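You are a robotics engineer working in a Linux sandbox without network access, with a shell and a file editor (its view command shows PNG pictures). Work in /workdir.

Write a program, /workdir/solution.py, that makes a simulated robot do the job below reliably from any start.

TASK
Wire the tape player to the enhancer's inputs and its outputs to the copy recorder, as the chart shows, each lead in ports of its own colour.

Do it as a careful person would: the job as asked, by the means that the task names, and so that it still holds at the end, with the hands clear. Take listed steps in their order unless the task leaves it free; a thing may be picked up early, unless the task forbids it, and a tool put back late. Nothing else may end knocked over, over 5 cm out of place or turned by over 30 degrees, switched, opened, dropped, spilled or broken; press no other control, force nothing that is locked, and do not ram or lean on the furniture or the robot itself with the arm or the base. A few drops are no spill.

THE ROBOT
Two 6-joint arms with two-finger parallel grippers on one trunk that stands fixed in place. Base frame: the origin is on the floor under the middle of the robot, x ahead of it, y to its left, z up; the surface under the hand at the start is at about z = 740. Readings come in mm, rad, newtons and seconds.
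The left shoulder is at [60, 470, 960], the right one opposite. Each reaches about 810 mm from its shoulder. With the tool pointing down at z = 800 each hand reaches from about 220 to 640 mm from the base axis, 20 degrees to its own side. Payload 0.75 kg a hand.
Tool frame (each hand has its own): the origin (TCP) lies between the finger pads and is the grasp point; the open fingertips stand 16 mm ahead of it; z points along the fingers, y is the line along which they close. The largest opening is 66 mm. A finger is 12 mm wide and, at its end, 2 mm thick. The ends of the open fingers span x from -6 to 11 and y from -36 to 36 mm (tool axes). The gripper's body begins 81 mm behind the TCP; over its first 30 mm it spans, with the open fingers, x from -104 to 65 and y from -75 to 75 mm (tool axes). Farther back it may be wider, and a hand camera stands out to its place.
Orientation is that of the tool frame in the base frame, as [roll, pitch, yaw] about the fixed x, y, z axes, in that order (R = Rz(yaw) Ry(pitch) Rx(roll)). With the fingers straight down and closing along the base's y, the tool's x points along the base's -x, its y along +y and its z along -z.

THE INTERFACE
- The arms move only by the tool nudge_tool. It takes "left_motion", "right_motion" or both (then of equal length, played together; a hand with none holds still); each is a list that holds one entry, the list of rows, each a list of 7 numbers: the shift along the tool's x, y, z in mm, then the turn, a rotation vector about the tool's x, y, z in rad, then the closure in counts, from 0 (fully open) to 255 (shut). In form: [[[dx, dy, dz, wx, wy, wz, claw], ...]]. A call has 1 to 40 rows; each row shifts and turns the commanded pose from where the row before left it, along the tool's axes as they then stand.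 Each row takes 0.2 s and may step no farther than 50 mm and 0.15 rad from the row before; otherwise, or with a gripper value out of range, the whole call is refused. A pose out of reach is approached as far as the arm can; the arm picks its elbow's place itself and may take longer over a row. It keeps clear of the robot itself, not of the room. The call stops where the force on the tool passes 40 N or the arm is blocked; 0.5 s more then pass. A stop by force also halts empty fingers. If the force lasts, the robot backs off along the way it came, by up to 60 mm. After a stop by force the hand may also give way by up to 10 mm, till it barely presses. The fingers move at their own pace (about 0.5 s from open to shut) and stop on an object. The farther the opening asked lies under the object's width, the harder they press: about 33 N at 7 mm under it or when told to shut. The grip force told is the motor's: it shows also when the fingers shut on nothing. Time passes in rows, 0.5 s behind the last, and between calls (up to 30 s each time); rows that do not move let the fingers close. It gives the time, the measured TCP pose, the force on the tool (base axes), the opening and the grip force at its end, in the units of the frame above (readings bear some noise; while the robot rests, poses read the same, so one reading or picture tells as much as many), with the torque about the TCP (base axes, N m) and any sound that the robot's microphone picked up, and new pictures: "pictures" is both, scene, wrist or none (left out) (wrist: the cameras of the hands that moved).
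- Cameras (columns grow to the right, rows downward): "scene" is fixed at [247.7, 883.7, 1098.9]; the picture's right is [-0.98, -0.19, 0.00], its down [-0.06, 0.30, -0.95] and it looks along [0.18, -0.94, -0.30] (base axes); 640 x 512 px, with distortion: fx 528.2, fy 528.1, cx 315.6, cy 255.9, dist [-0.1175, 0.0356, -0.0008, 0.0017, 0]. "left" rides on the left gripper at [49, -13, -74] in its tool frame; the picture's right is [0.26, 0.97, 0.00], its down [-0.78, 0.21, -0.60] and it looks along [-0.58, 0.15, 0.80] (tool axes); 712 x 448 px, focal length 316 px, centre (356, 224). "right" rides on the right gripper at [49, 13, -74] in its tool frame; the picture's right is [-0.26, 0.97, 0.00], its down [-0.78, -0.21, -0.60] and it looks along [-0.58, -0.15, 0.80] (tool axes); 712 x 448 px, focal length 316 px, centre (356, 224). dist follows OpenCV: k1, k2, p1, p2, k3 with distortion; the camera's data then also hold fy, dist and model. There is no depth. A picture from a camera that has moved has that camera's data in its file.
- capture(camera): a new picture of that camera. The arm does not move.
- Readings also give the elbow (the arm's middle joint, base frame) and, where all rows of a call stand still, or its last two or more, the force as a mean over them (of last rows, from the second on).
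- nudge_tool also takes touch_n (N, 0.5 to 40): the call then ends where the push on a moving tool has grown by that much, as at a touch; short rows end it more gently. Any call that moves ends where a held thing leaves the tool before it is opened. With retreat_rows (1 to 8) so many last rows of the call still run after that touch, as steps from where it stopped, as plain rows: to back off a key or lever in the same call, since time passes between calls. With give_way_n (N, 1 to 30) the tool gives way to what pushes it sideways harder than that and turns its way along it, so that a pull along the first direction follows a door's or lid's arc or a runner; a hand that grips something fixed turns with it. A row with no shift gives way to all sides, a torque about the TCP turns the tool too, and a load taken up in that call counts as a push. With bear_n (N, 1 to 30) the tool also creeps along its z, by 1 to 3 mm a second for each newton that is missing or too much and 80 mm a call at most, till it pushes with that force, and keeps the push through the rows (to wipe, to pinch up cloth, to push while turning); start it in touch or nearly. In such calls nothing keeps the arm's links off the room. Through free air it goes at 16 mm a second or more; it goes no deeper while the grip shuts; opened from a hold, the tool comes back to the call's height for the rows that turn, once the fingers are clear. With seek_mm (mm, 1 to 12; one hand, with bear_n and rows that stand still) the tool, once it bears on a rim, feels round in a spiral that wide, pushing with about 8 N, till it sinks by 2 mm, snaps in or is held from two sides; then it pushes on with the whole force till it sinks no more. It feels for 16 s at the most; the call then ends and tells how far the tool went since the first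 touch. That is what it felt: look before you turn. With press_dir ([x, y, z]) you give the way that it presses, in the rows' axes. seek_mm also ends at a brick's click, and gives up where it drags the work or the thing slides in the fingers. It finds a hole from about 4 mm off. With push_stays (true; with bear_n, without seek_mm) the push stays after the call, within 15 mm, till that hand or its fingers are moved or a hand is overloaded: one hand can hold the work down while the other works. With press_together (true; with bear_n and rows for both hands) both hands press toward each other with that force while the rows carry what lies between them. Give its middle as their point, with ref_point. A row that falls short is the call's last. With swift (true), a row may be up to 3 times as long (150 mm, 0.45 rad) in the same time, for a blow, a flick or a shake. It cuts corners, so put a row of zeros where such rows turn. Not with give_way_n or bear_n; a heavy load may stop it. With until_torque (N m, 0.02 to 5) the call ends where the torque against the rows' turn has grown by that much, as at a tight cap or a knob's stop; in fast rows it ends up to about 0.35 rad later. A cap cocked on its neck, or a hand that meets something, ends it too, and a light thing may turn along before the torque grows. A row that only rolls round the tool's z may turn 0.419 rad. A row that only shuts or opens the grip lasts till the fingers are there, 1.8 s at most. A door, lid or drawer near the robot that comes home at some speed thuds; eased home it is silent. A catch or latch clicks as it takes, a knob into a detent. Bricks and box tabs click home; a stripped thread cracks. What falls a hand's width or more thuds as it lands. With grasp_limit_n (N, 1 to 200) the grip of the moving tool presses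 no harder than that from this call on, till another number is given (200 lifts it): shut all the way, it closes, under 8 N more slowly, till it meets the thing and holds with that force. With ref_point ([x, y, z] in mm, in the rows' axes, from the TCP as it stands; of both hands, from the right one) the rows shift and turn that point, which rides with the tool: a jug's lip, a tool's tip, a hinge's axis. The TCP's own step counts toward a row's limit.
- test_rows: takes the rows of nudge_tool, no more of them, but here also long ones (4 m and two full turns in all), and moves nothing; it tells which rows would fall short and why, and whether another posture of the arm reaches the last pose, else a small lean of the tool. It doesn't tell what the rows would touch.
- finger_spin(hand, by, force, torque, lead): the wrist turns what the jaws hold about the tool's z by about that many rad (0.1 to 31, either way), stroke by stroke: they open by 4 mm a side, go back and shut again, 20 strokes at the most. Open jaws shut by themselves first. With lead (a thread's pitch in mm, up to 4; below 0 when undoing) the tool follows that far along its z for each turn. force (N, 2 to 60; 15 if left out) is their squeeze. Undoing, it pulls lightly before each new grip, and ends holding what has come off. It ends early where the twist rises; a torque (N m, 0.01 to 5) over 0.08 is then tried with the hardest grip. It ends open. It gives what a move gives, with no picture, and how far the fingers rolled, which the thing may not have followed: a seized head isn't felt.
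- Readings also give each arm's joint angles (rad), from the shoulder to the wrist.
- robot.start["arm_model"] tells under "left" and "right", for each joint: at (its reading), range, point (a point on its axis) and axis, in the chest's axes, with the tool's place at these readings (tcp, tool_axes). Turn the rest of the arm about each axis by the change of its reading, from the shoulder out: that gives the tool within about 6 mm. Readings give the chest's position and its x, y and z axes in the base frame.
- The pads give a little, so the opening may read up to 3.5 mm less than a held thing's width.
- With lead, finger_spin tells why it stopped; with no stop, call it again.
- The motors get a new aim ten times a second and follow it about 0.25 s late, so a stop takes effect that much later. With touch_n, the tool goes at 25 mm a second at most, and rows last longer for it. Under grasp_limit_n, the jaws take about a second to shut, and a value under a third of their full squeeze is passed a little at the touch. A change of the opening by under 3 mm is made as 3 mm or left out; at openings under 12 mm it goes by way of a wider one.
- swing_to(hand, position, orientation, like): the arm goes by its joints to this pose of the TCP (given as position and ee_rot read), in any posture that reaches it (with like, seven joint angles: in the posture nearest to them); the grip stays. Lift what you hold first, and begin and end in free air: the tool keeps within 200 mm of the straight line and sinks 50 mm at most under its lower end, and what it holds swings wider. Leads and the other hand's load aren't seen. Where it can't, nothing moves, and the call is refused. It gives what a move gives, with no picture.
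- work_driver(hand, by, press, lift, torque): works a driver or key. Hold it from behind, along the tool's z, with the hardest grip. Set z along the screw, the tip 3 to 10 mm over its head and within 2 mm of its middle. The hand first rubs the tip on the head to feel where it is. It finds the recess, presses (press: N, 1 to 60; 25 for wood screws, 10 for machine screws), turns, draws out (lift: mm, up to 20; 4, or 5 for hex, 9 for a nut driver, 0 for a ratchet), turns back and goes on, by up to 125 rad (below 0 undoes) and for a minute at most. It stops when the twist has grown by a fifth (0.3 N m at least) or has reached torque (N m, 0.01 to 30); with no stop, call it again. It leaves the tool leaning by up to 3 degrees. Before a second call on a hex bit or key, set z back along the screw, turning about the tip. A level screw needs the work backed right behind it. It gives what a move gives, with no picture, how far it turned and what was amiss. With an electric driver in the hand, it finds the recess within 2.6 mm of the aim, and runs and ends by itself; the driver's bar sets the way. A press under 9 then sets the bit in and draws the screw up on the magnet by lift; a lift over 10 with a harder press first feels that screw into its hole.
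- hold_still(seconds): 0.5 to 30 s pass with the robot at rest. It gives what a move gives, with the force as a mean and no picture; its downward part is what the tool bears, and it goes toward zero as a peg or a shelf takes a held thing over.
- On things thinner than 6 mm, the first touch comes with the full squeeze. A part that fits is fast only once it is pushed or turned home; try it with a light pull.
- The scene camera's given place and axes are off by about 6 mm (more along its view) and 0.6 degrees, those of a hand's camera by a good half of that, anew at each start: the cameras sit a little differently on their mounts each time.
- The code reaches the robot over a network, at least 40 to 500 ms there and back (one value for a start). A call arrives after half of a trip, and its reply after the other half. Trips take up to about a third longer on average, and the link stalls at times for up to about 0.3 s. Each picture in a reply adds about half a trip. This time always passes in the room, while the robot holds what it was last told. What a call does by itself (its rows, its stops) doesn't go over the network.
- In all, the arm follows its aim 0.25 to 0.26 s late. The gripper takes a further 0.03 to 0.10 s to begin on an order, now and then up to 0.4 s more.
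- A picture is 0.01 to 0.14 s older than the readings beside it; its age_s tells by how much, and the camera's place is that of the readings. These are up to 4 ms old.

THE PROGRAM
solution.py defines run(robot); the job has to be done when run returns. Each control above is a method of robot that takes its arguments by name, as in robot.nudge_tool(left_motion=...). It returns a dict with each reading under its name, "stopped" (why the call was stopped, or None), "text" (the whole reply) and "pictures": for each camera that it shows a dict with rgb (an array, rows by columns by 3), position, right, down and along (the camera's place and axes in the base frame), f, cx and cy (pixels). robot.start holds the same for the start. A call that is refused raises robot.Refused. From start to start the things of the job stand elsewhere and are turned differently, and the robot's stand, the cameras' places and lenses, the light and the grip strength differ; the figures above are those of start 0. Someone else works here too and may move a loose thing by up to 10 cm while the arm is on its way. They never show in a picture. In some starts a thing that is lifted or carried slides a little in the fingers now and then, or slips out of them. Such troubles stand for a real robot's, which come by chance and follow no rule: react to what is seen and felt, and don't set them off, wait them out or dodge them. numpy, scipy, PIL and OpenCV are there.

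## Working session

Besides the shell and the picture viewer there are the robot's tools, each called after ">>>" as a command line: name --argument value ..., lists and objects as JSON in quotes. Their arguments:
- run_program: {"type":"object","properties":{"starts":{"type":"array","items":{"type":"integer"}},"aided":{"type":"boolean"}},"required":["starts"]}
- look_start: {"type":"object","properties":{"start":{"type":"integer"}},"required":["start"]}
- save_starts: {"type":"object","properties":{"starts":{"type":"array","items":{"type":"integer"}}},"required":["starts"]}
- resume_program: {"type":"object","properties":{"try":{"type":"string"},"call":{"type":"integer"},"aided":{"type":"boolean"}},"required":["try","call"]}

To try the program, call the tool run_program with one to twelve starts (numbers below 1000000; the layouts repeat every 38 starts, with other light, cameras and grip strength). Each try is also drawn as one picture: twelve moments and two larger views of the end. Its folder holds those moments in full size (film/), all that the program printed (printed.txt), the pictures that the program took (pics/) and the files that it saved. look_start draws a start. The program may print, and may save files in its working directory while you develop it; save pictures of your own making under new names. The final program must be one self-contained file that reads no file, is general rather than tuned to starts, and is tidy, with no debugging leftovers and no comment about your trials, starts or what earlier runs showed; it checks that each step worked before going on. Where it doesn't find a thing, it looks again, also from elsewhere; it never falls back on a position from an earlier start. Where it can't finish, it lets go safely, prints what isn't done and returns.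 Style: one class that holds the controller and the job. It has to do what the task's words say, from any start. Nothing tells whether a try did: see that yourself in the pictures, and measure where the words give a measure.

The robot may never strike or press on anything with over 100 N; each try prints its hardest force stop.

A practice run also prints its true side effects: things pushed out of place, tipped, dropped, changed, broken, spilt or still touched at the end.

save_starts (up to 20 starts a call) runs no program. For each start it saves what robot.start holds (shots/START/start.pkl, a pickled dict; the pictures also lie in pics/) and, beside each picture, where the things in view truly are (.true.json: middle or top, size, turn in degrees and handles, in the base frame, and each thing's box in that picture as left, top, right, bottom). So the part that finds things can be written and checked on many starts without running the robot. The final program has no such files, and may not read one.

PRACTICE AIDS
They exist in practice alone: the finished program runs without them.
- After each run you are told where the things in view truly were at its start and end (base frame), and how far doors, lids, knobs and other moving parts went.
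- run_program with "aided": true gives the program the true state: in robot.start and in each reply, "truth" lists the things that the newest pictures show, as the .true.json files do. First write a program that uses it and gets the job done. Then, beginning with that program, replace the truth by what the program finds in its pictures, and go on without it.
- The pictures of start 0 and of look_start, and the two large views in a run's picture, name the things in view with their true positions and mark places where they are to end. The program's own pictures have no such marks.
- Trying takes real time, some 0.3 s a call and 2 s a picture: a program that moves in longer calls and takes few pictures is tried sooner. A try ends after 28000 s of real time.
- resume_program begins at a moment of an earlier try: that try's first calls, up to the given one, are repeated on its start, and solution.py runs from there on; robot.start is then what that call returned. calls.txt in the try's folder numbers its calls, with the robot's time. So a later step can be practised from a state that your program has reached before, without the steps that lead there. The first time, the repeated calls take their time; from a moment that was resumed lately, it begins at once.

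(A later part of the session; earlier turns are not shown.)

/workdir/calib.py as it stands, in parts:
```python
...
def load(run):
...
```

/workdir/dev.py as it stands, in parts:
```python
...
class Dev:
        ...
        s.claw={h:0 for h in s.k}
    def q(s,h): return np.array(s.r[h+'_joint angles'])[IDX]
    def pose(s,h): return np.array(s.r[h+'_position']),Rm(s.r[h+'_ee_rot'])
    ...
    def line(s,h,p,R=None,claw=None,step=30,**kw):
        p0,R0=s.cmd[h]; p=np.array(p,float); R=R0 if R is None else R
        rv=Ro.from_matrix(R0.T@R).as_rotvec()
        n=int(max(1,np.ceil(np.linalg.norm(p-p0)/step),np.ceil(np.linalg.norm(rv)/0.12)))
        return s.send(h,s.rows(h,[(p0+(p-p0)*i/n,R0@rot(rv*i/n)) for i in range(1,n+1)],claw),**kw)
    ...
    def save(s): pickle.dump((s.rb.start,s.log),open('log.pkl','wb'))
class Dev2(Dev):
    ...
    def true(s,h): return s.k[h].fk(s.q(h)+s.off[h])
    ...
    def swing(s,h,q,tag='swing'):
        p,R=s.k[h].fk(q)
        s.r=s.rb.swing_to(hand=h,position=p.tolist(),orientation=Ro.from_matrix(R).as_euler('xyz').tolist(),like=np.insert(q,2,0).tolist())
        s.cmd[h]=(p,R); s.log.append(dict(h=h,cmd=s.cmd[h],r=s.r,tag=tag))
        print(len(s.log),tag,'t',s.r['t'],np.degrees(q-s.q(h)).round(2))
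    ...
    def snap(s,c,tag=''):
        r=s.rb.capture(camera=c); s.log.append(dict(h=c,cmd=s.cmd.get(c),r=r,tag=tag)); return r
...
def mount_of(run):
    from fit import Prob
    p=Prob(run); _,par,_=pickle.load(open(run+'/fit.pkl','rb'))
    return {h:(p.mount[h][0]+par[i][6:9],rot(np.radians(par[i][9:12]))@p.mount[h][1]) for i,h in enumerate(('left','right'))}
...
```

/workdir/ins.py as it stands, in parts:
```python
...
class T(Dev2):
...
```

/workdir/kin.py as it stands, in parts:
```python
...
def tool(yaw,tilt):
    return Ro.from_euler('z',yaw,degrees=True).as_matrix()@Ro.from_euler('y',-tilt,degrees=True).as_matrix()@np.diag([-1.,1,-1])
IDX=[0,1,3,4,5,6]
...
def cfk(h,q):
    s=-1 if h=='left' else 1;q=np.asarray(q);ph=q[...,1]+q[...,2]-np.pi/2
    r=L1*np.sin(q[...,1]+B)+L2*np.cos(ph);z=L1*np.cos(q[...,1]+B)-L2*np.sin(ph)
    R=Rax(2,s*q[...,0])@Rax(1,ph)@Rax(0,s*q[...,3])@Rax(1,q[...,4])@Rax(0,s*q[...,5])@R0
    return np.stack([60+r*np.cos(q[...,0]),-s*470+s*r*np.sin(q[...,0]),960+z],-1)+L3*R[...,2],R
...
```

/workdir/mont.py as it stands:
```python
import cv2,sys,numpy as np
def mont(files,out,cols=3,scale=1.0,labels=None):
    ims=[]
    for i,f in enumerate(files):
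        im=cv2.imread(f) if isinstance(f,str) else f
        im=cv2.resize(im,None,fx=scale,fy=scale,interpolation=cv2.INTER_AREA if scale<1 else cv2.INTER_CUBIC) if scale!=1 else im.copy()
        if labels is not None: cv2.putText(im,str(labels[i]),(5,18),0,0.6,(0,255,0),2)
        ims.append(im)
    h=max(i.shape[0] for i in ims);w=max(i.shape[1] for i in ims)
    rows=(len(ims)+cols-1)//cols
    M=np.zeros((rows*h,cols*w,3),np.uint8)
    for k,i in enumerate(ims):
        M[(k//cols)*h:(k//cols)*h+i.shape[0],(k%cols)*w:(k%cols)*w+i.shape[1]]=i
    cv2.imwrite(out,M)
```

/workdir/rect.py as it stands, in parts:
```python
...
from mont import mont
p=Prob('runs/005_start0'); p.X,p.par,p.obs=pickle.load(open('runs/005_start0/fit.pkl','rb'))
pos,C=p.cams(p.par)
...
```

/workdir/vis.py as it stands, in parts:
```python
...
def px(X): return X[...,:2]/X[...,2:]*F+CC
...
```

View /workdir/v/a.png

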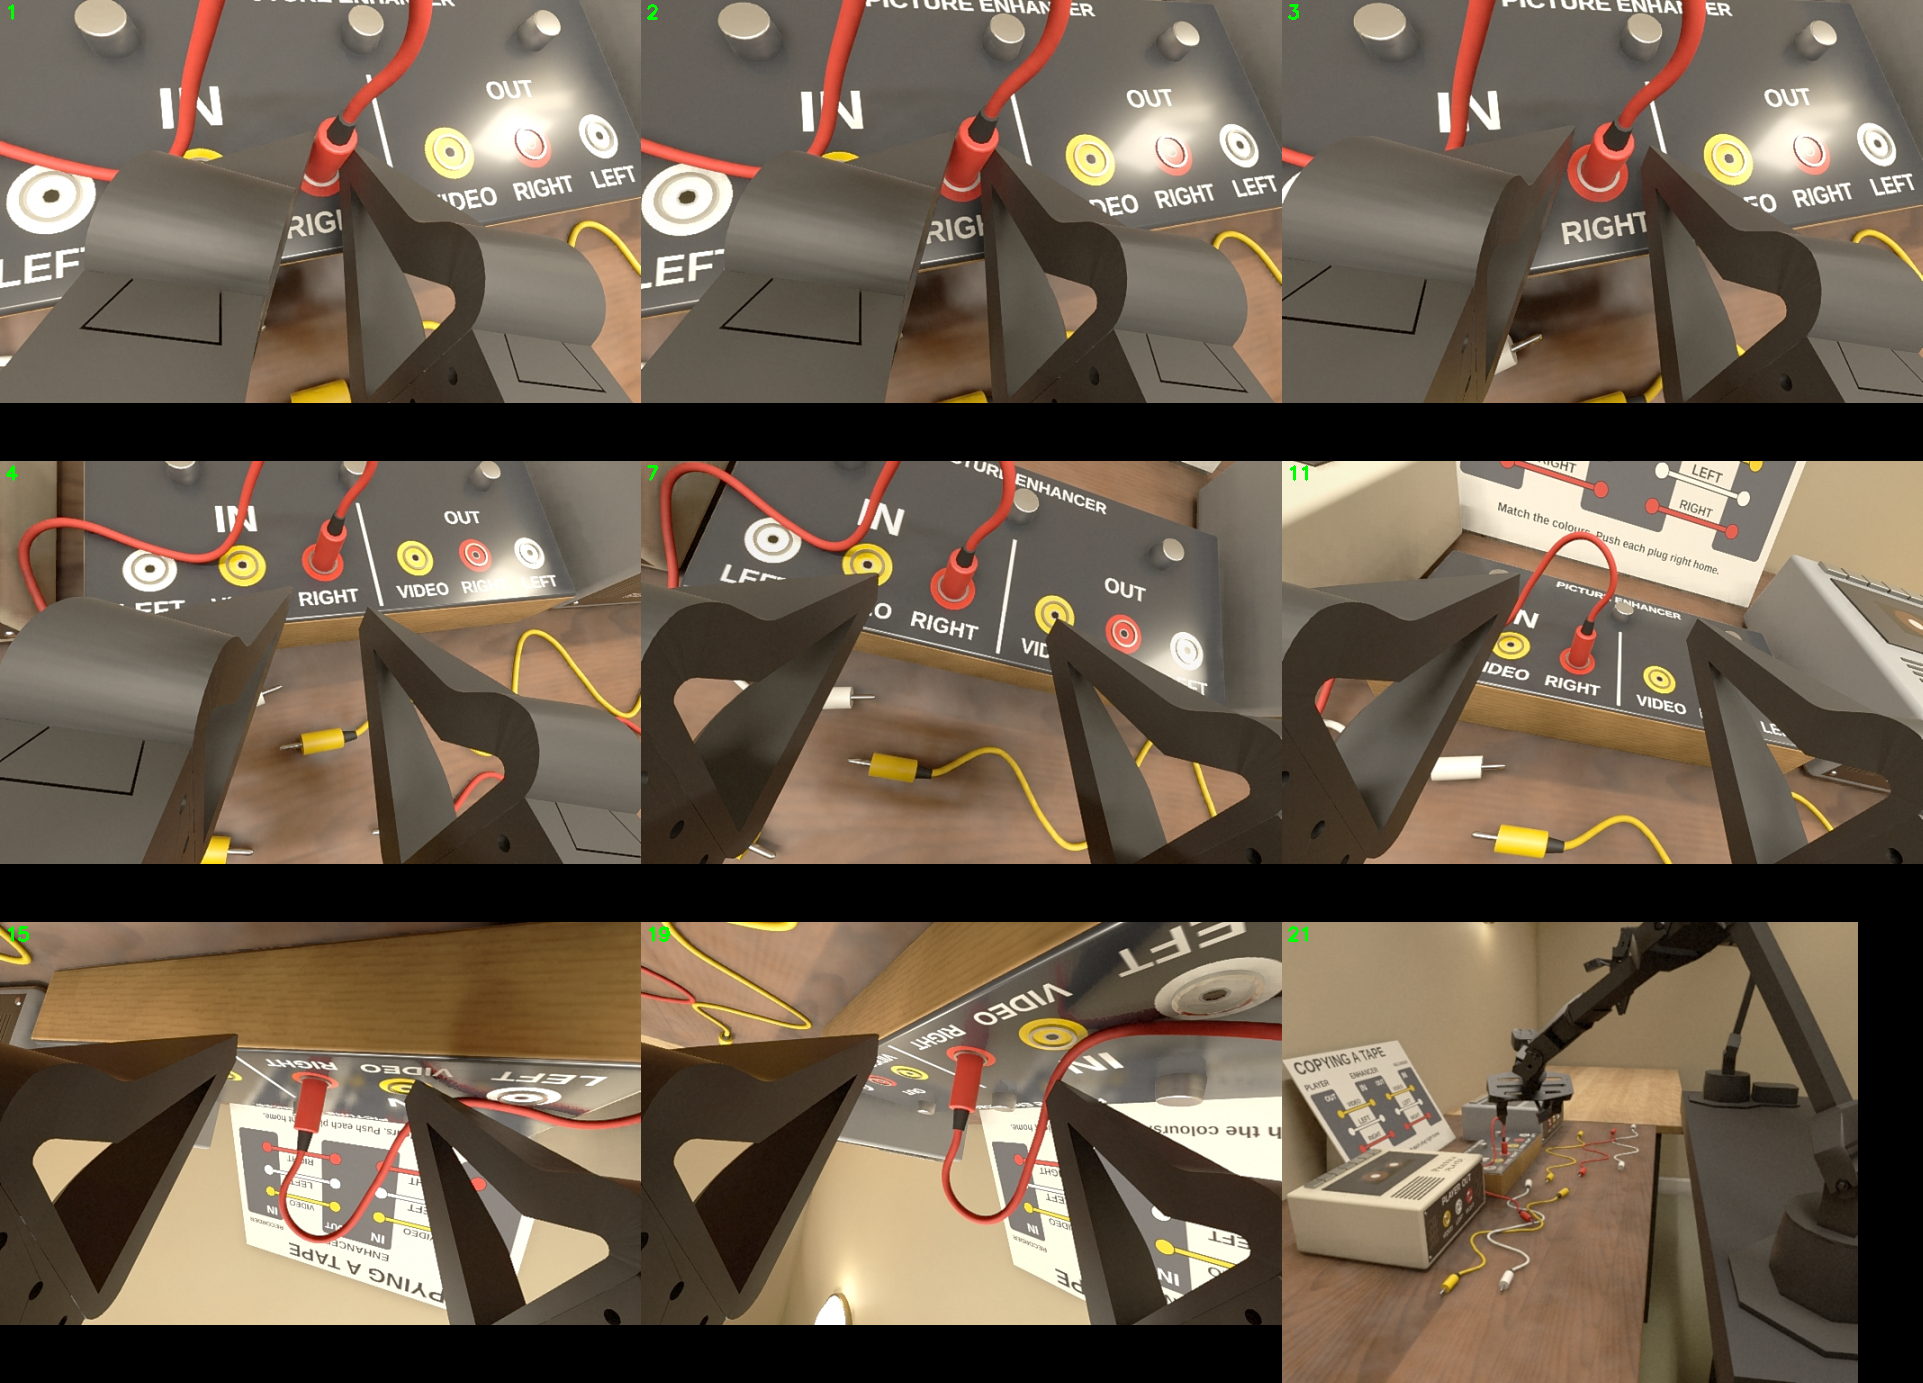

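```bash
cd /workdir; cat > t.py <<'E'
import pickle,cv2,numpy as np
from mont import *
s,L=pickle.load(open('runs/011_start0/log.pkl','rb'))
g=lambda i:(255*(L[i]['r']['pictures']['left']['rgb'][...,::-1]/255.)**0.7).astype('uint8')
mont([g(14)[150:270,300:400],g(18)[115:235,315:415],g(6)[250:370,230:330],g(3)[40:160,310:410]],'v/a.png',4,4.5)
E
python3 t.py
```

```text
(no output)
```

View /workdir/v/a.png

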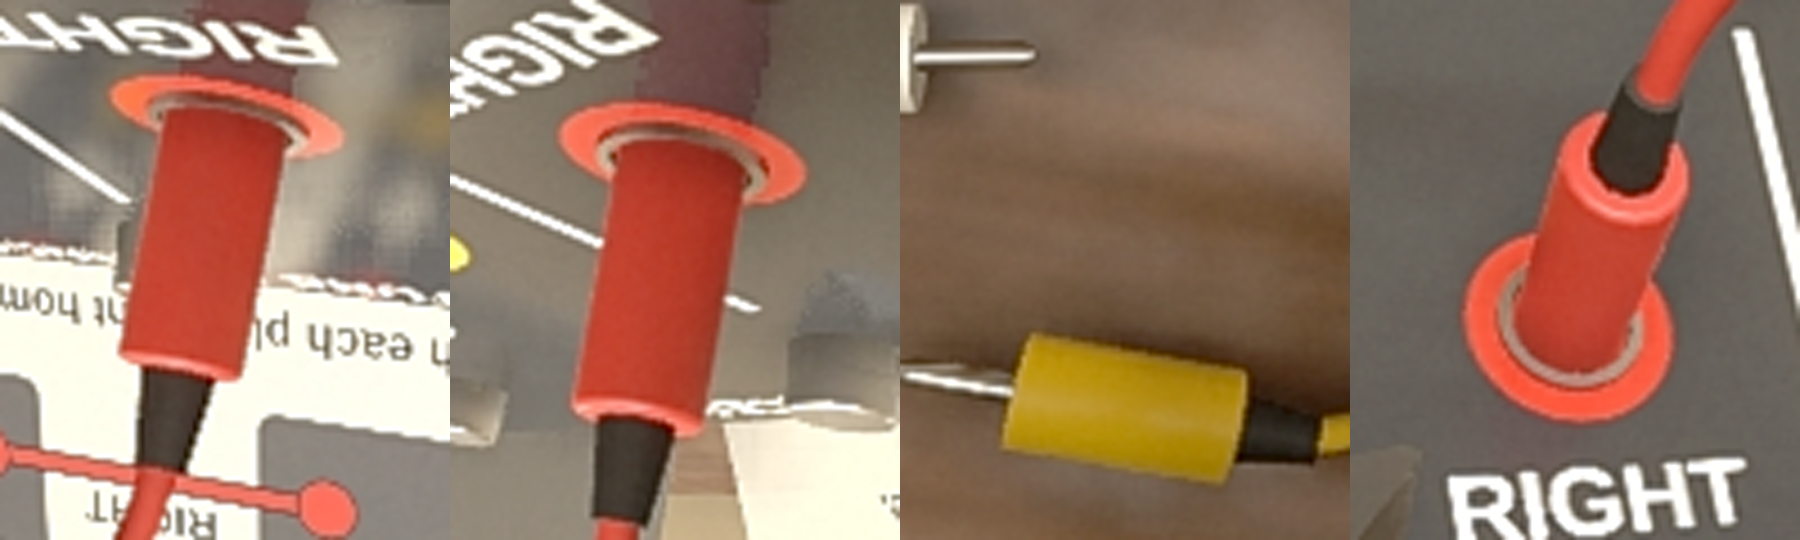

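```bash
cd /workdir
cat > t.py <<'E'
import pickle,json,glob,numpy as np
from mont import *
print(open(glob.glob('shots/0/pics/*scene.true.json')[0]).read()[:1200])
fs=[glob.glob(f'shots/{i}/pics/*scene.png')[0] for i in range(38)]
mont(fs[1:25],'v/a.png',6,0.5,list(range(1,25)))
E
python3 t.py
```

```text
{"time_s": 0.0, "things": [{"name": "red lead", "centre": [351.0, 226.0, 742.0], "corners": [[338.0, 75.0, 746.0], [338.0, 75.0, 746.0], [350.0, 376.0, 746.0], [350.0, 376.0, 746.0]], "top_z": 746.0, "box": [301, 305, 363, 404]}, {"name": "red plug", "centre": [351.0, 399.0, 746.0], "size": [13.0, 13.0, 50.0], "yaw": 165.0, "tilt": 90, "foot_top_z": [740.0, 753.0], "box": [304, 401, 320, 429]}, {"name": "red plug", "centre": [337.0, 52.0, 746.0], "size": [13.0, 13.0, 50.0], "yaw": 166.0, "tilt": 90, "foot_top_z": [740.0, 753.0], "box": [355, 295, 364, 308]}, {"name": "yellow lead", "centre": [467.0, 239.0, 743.0], "corners": [[417.0, 95.0, 746.0], [417.0, 95.0, 746.0], [502.0, 382.0, 746.0], [502.0, 382.0, 746.0]], "top_z": 746.0, "box": [194, 307, 310, 393]}, {"name": "yellow plug", "centre": [503.0, 405.0, 746.0], "size": [13.0, 13.0, 50.0], "yaw": 169.0, "tilt": 90, "foot_top_z": [740.0, 753.0], "box": [175, 389, 197, 415]}, {"name": "yellow plug", "centre": [416.0, 72.0, 746.0], "size": [13.0, 13.0, 50.0], "yaw": 177.0, "tilt": 90, "foot_top_z": [739.0, 754.0], "box": [307, 296, 317, 309]}, {"name": "white lead", "centre": [462.0, 213.0, 743.0], "corners": [[429.0, 357.0, 746.0
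```

View /workdir/v/a.png

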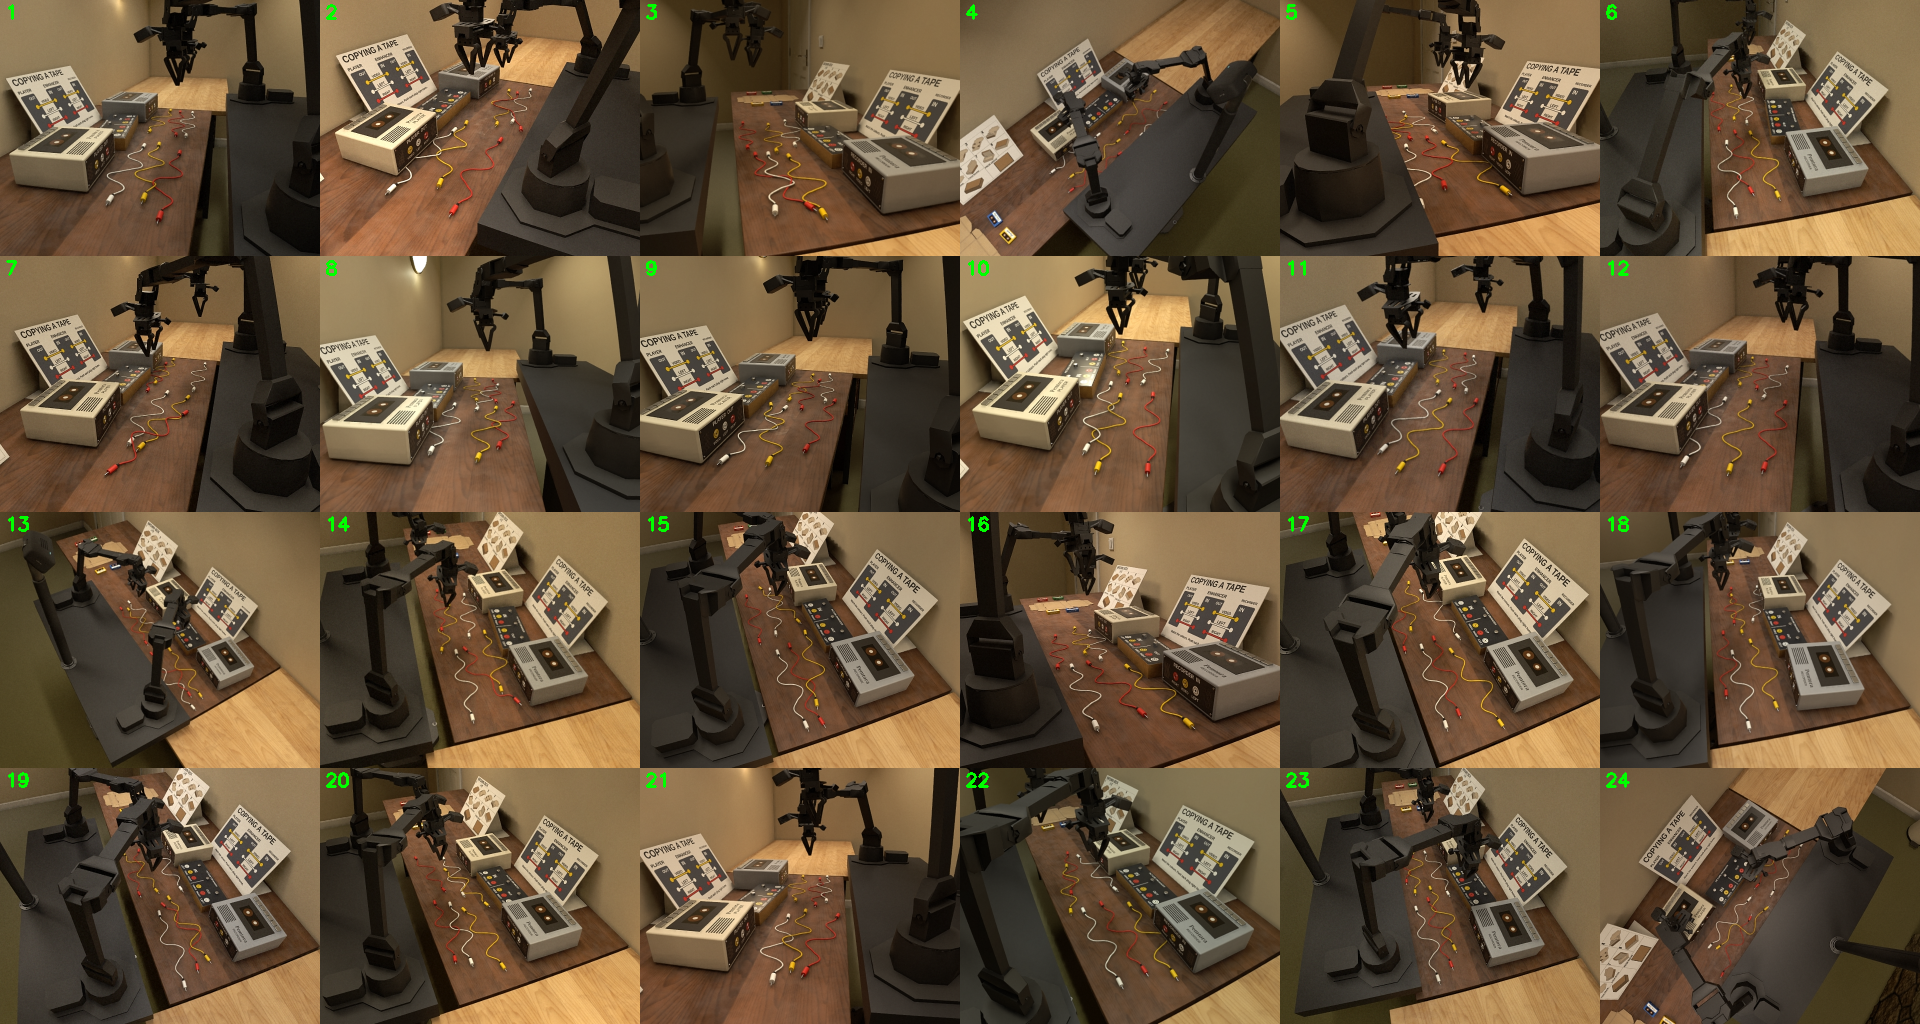

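```bash
cd /workdir; cat > solution.py <<'E'
import sys; sys.path.insert(0,'/workdir')
from ins import *
def run(robot):
    sys.stdout=open('out.txt','w',buffering=1)
    np.set_printoptions(precision=2,suppress=True,linewidth=200)
    d=T(robot,'/workdir/runs/005_start0')
    try:
        R=tool(90,70)
        q=cik('right',np.array([400,-170,1040.]),R); print(q)
        d.swing('right',q[0])
        for yaw in (0,90,-90,-180):
            d.swing('left',cik('left',np.array([400,120,930.]),tool(yaw,0))[0]); d.line('left',*d.cmd['left'],claw=150); d.snap('right')
        d.swing('left',cik('left',np.array([400,300,1000.]),tool(0,0))[0])
        d.swing('right',cik('right',np.array([330,-150,1000.]),tool(0,-30))[0]); d.snap('right')
    finally: d.save()
E
python3 - <<'E'
import pickle,numpy as np
for i in range(0,38,3):
    s=pickle.load(open(f'/workdir/shots/{i}/start.pkl','rb')); print(i,s['chest position'],s['left_position'],s['right_position'],s['arm_model']['left']['point'][:2])
E
```

```text
0 [-0.0, 0.2, 960.2] [362.8, 207.3, 1025.3] [339.5, -93.5, 1004.7] [[60.0, 470.0, -48.0], [60.0, 470.0, 0.0]]
3 [0.1, 0.1, 959.9] [332.7, 119.0, 1038.2] [262.6, -121.8, 1075.6] [[60.0, 470.0, -48.1], [60.0, 470.0, 0.0]]
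6 [-0.1, -0.2, 959.8] [427.9, 342.7, 1058.2] [350.3, -1.4, 964.5] [[60.0, 470.0, -48.0], [60.0, 470.0, 0.0]]
9 [-0.0, 0.1, 960.0] [324.9, 139.4, 1041.6] [356.9, -216.7, 1048.0] [[60.0, 470.0, -48.1], [60.0, 470.0, 0.0]]
12 [0.1, 0.1, 959.9] [270.0, 104.5, 1059.4] [328.5, -129.1, 1035.3] [[60.0, 470.0, -48.0], [60.0, 470.0, 0.0]]
15 [0.1, 0.1, 960.1] [384.2, 162.7, 967.1] [324.4, -140.7, 1053.7] [[60.0, 470.0, -48.0], [60.0, 470.0, 0.0]]
18 [0.1, 0.0, 959.9] [343.2, 238.9, 1054.2] [266.8, -111.9, 1078.3] [[60.0, 470.0, -48.0], [60.0, 470.0, 0.0]]
21 [0.2, -0.0, 960.0] [305.9, 179.3, 1093.4] [348.6, -44.5, 965.5] [[60.0, 470.0, -48.0], [60.0, 470.0, 0.0]]
24 [-0.0, 0.0, 960.0] [456.2, 331.4, 988.9] [346.0, -62.7, 986.7] [[60.0, 470.0, -48.0], [60.0, 470.0, 0.0]]
27 [-0.0, -0.1, 960.0] [354.7, 221.6, 1073.0] [345.7, -61.7, 965.2] [[60.0, 470.0, -48.0], [60.0, 470.0, 0.0]]
30 [-0.1, -0.0, 960.2] [322.2, 145.8, 1055.0] [275.8, -86.0, 1048.1] [[60.0, 470.0, -48.0], [60.0, 470.0, 0.0]]
33 [0.0, 0.1, 959.9] [323.7, 142.9, 1040.3] [319.5, -151.6, 1064.9] [[60.0, 470.0, -48.0], [60.0, 470.0, 0.0]]
36 [-0.0, 0.0, 959.9] [347.4, 232.4, 1063.0] [336.3, -105.3, 1007.1] [[60.0, 470.0, -48.1], [60.0, 470.0, 0.0]]
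```

>>> run_program --starts '[0]' --aided true

```text
start 0: the program ran to its end; ended at 21 s after 16 calls; force stops 0; side effects: none; picture: runs/012_start0/film.png
truly, at the start (base frame, mm): red lead middle [351.0, 226.0, 742.0]; red plug middle [351.0, 399.0, 746.0], turned 165.0 degrees; red plug middle [337.0, 52.0, 746.0], turned 166.0 degrees; yellow lead middle [467.0, 239.0, 743.0]; yellow plug middle [503.0, 405.0, 746.0], turned 169.0 degrees; yellow plug middle [416.0, 72.0, 746.0], turned 177.0 degrees; white lead middle [462.0, 213.0, 743.0]; white plug middle [431.0, 380.0, 746.0], turned -1.0 degrees; white plug middle [495.0, 39.0, 746.0], turned -177.0 degrees; white lead middle [324.0, -284.0, 742.0]; white plug middle [321.0, -110.0, 746.0], turned 11.0 degrees; white plug middle [314.0, -458.0, 746.0], turned 11.0 degrees; red lead middle [390.0, -225.0, 743.0]; red plug middle [399.0, -50.0, 746.0], turned 7.0 degrees; red plug middle [367.0, -397.0, 746.0], turned -7.0 degrees; yellow lead middle [463.0, -177.0, 742.0]
truly, at the end (base frame, mm): red lead middle [351.0, 226.0, 742.0]; red plug middle [351.0, 399.0, 746.0], turned 165.0 degrees; red plug middle [337.0, 52.0, 746.0], turned 166.0 degrees; yellow lead middle [467.0, 239.0, 743.0]; yellow plug middle [503.0, 405.0, 746.0], turned 169.0 degrees; yellow plug middle [416.0, 72.0, 746.0], turned 177.0 degrees; white lead middle [462.0, 213.0, 743.0]; white plug middle [431.0, 380.0, 746.0], turned -1.0 degrees; white plug middle [495.0, 39.0, 746.0], turned -177.0 degrees; white lead middle [324.0, -284.0, 742.0]; white plug middle [321.0, -110.0, 746.0], turned 11.0 degrees; white plug middle [314.0, -458.0, 746.0], turned 11.0 degrees; red lead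 middle [390.0, -225.0, 743.0]; red plug middle [399.0, -50.0, 746.0], turned 7.0 degrees; red plug middle [367.0, -397.0, 746.0], turned -7.0 degrees; yellow lead middle [463.0, -177.0, 742.0]
```

```bash
cd /workdir; cat > t.py <<'E'
from dev import *
from mont import *
s,L=pickle.load(open('runs/012_start0/log.pkl','rb'))
_,par,_=pickle.load(open('runs/005_start0/fit.pkl','rb')); mt=mount_of('runs/005_start0')['right']
ims=[]
P=[l['r'] for l in L if l['r']['pictures']]
for k,r in enumerate(P):
    q=lambda h,i:np.array(r[h+'_joint angles'])[IDX]+np.radians(par[i][:6])
    p,R=cfk('right',q('right',1)); o=p+R@mt[0]; C=R@mt[1]
    pl,Rl=cfk('left',q('left',0))
    im=(255*(r['pictures']['right']['rgb'][...,::-1]/255.)**0.5).astype('uint8')
    if k==4: cv2.imwrite('v/b.png',im); print(o,C); continue
    ax=0 if k in (0,3) else 1
    A,Z=np.meshgrid(np.arange(-140,140,.4),np.arange(-260,40,.4))
    X=pl+A[...,None]*Rl[:,ax]+Z[...,None]*Rl[:,2]
    u=px((X-o)@C).astype(np.float32)
    m=cv2.remap(im,u[...,0],u[...,1],cv2.INTER_CUBIC)
    for a in range(-140,140,20): cv2.line(m,(int((a+140)/.4),0),(int((a+140)/.4),750),(0,255,0) if a else (0,0,255),1); cv2.putText(m,str(a),(int((a+140)/.4),745),0,.4,(255,0,0),1)
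    for a in range(-260,40,20): cv2.line(m,(0,int((a+260)/.4)),(700,int((a+260)/.4)),(0,255,0) if a else (0,0,255),1); cv2.putText(m,str(a),(0,int((a+260)/.4)),0,.4,(255,0,0),1)
    print(Rl.T@(o-pl)); ims.append(m)
mont(ims,'v/a.png',2,0.85)
E
python3 t.py
```

```text
Traceback (most recent call last):
  File "/workdir/t.py", line 9, in <module>
    p,R=cfk('right',q('right',1)); o=p+R@mt[0]; C=R@mt[1]
                    ~^^^^^^^^^^^
  File "/workdir/t.py", line 8, in <lambda>
    q=lambda h,i:np.array(r[h+'_joint angles'])[IDX]+np.radians(par[i][:6])
                          ~^^^^^^^^^^^^^^^^^^^
KeyError: 'right_joint angles'
```

View /workdir/v/a.png

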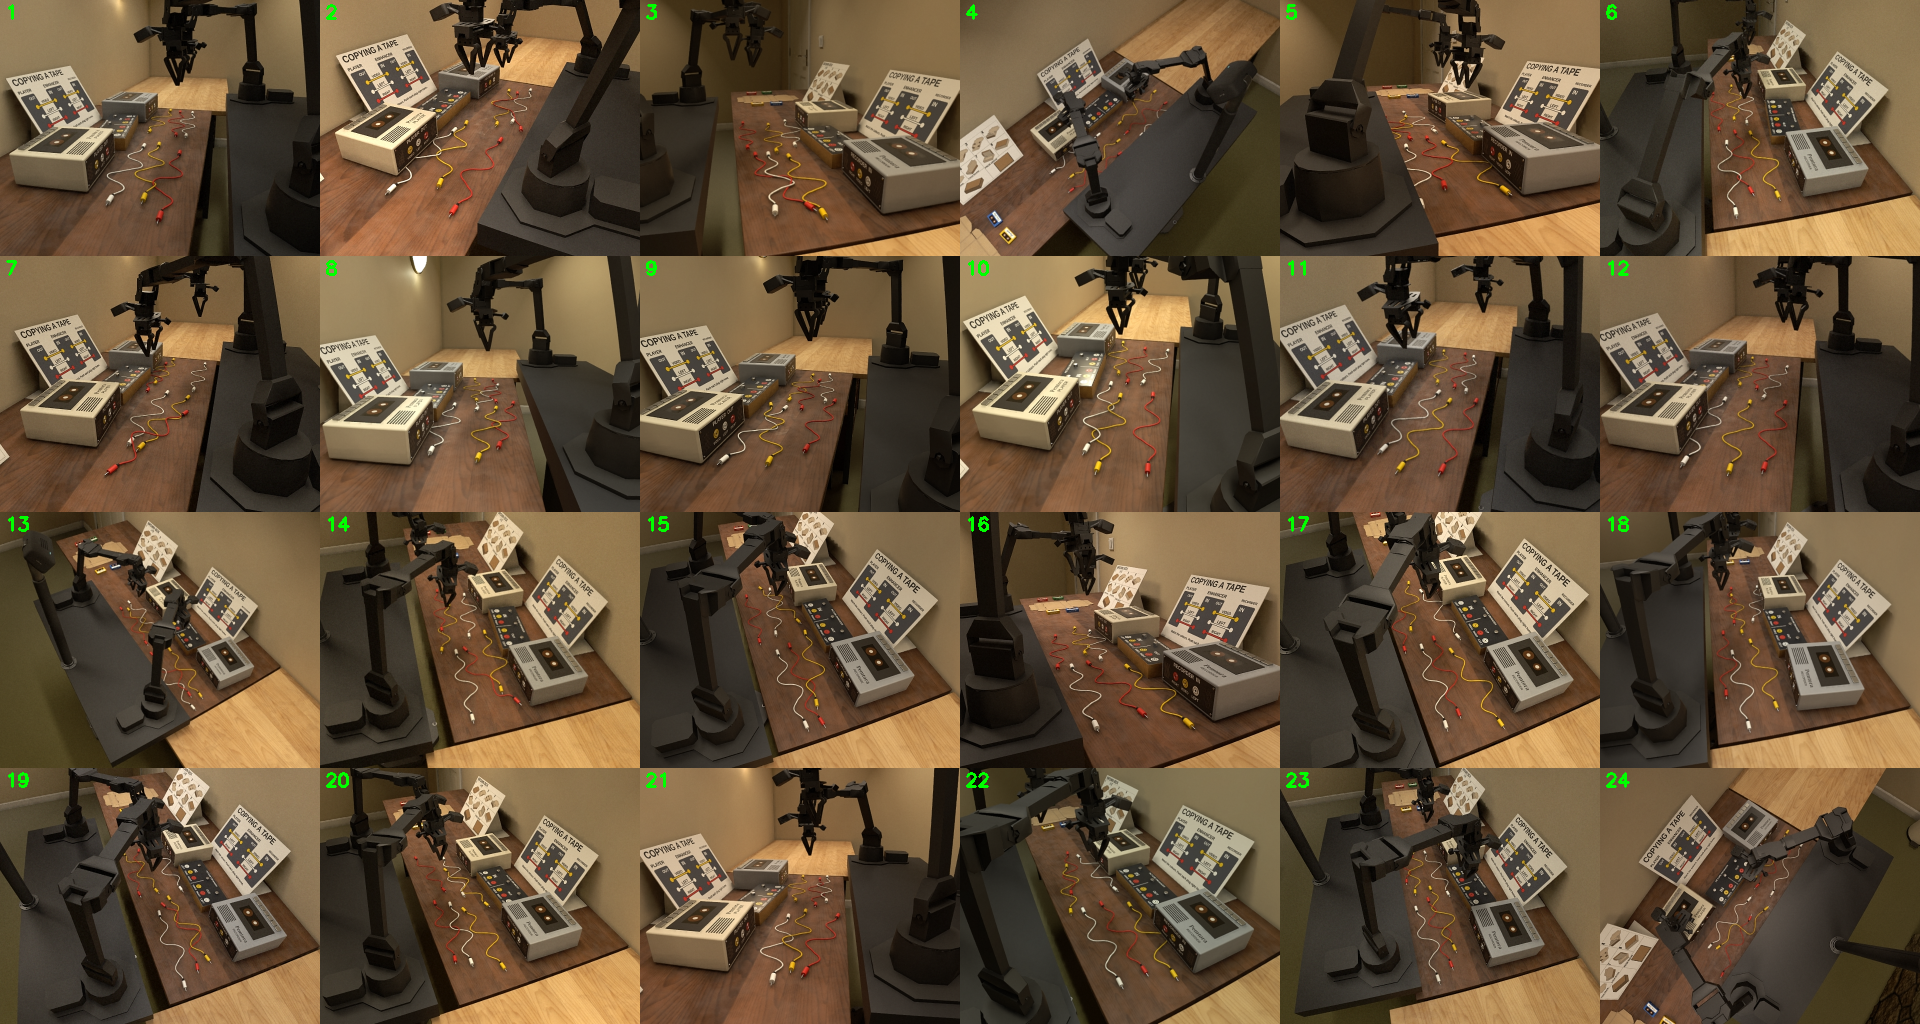

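View /workdir/v/b.png

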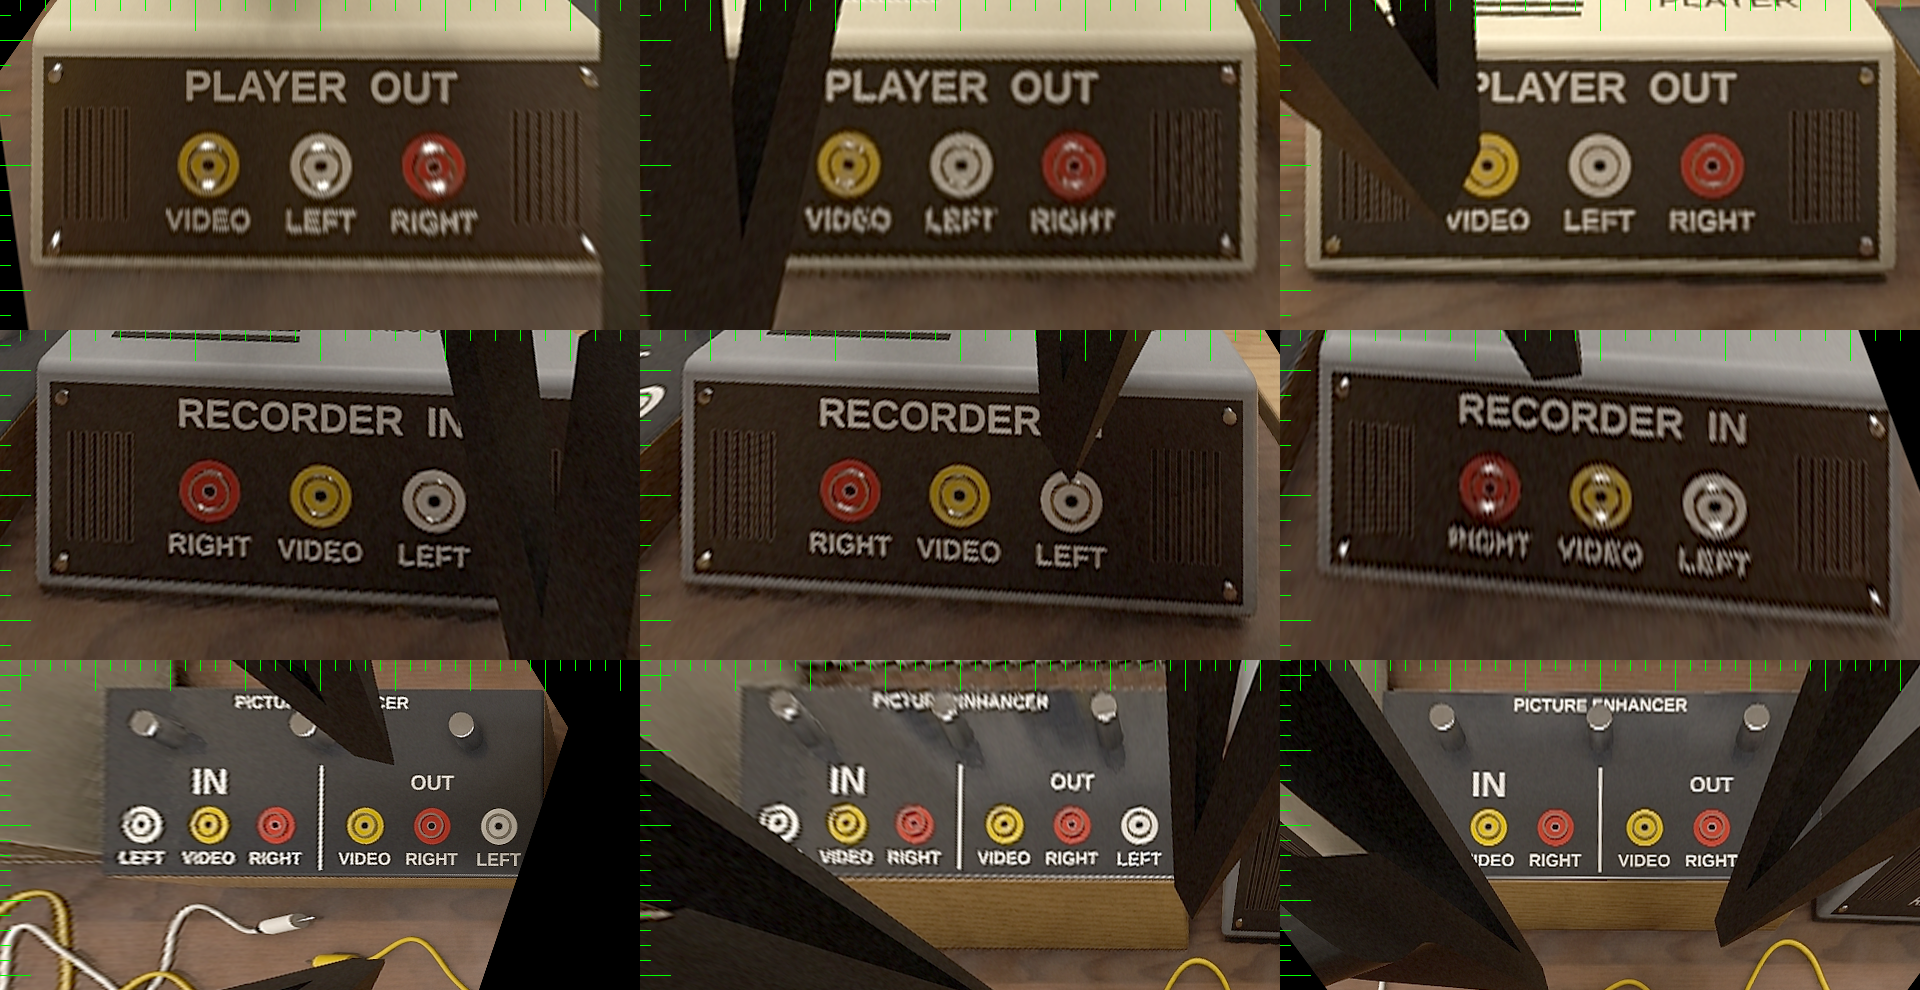

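```bash
cd /workdir; sed -i "s/^P=\[l\['r'\] for l in L if l\['r'\]\['pictures'\]\]/P=[{**L[i-1]['r'],'pictures':l['r']['pictures']} for i,l in enumerate(L) if l['r']['pictures']]/" t.py; python3 t.py && python3 -c "
from mont import *
a=cv2.imread('v/a.png');b=cv2.imread('v/b.png');mont([a,b],'v/a.png',2)"
```

```text
[   4.13 -374.02  -92.9 ]
[374.15   2.49 -91.82]
[-374.19   -7.34  -94.22]
[ -8.68 374.03 -94.05]
[ 326.31 -130.28 1075.56] [[ 0.27  0.96  0.11]
 [ 0.95 -0.24 -0.2 ]
 [-0.16  0.16 -0.97]]
```

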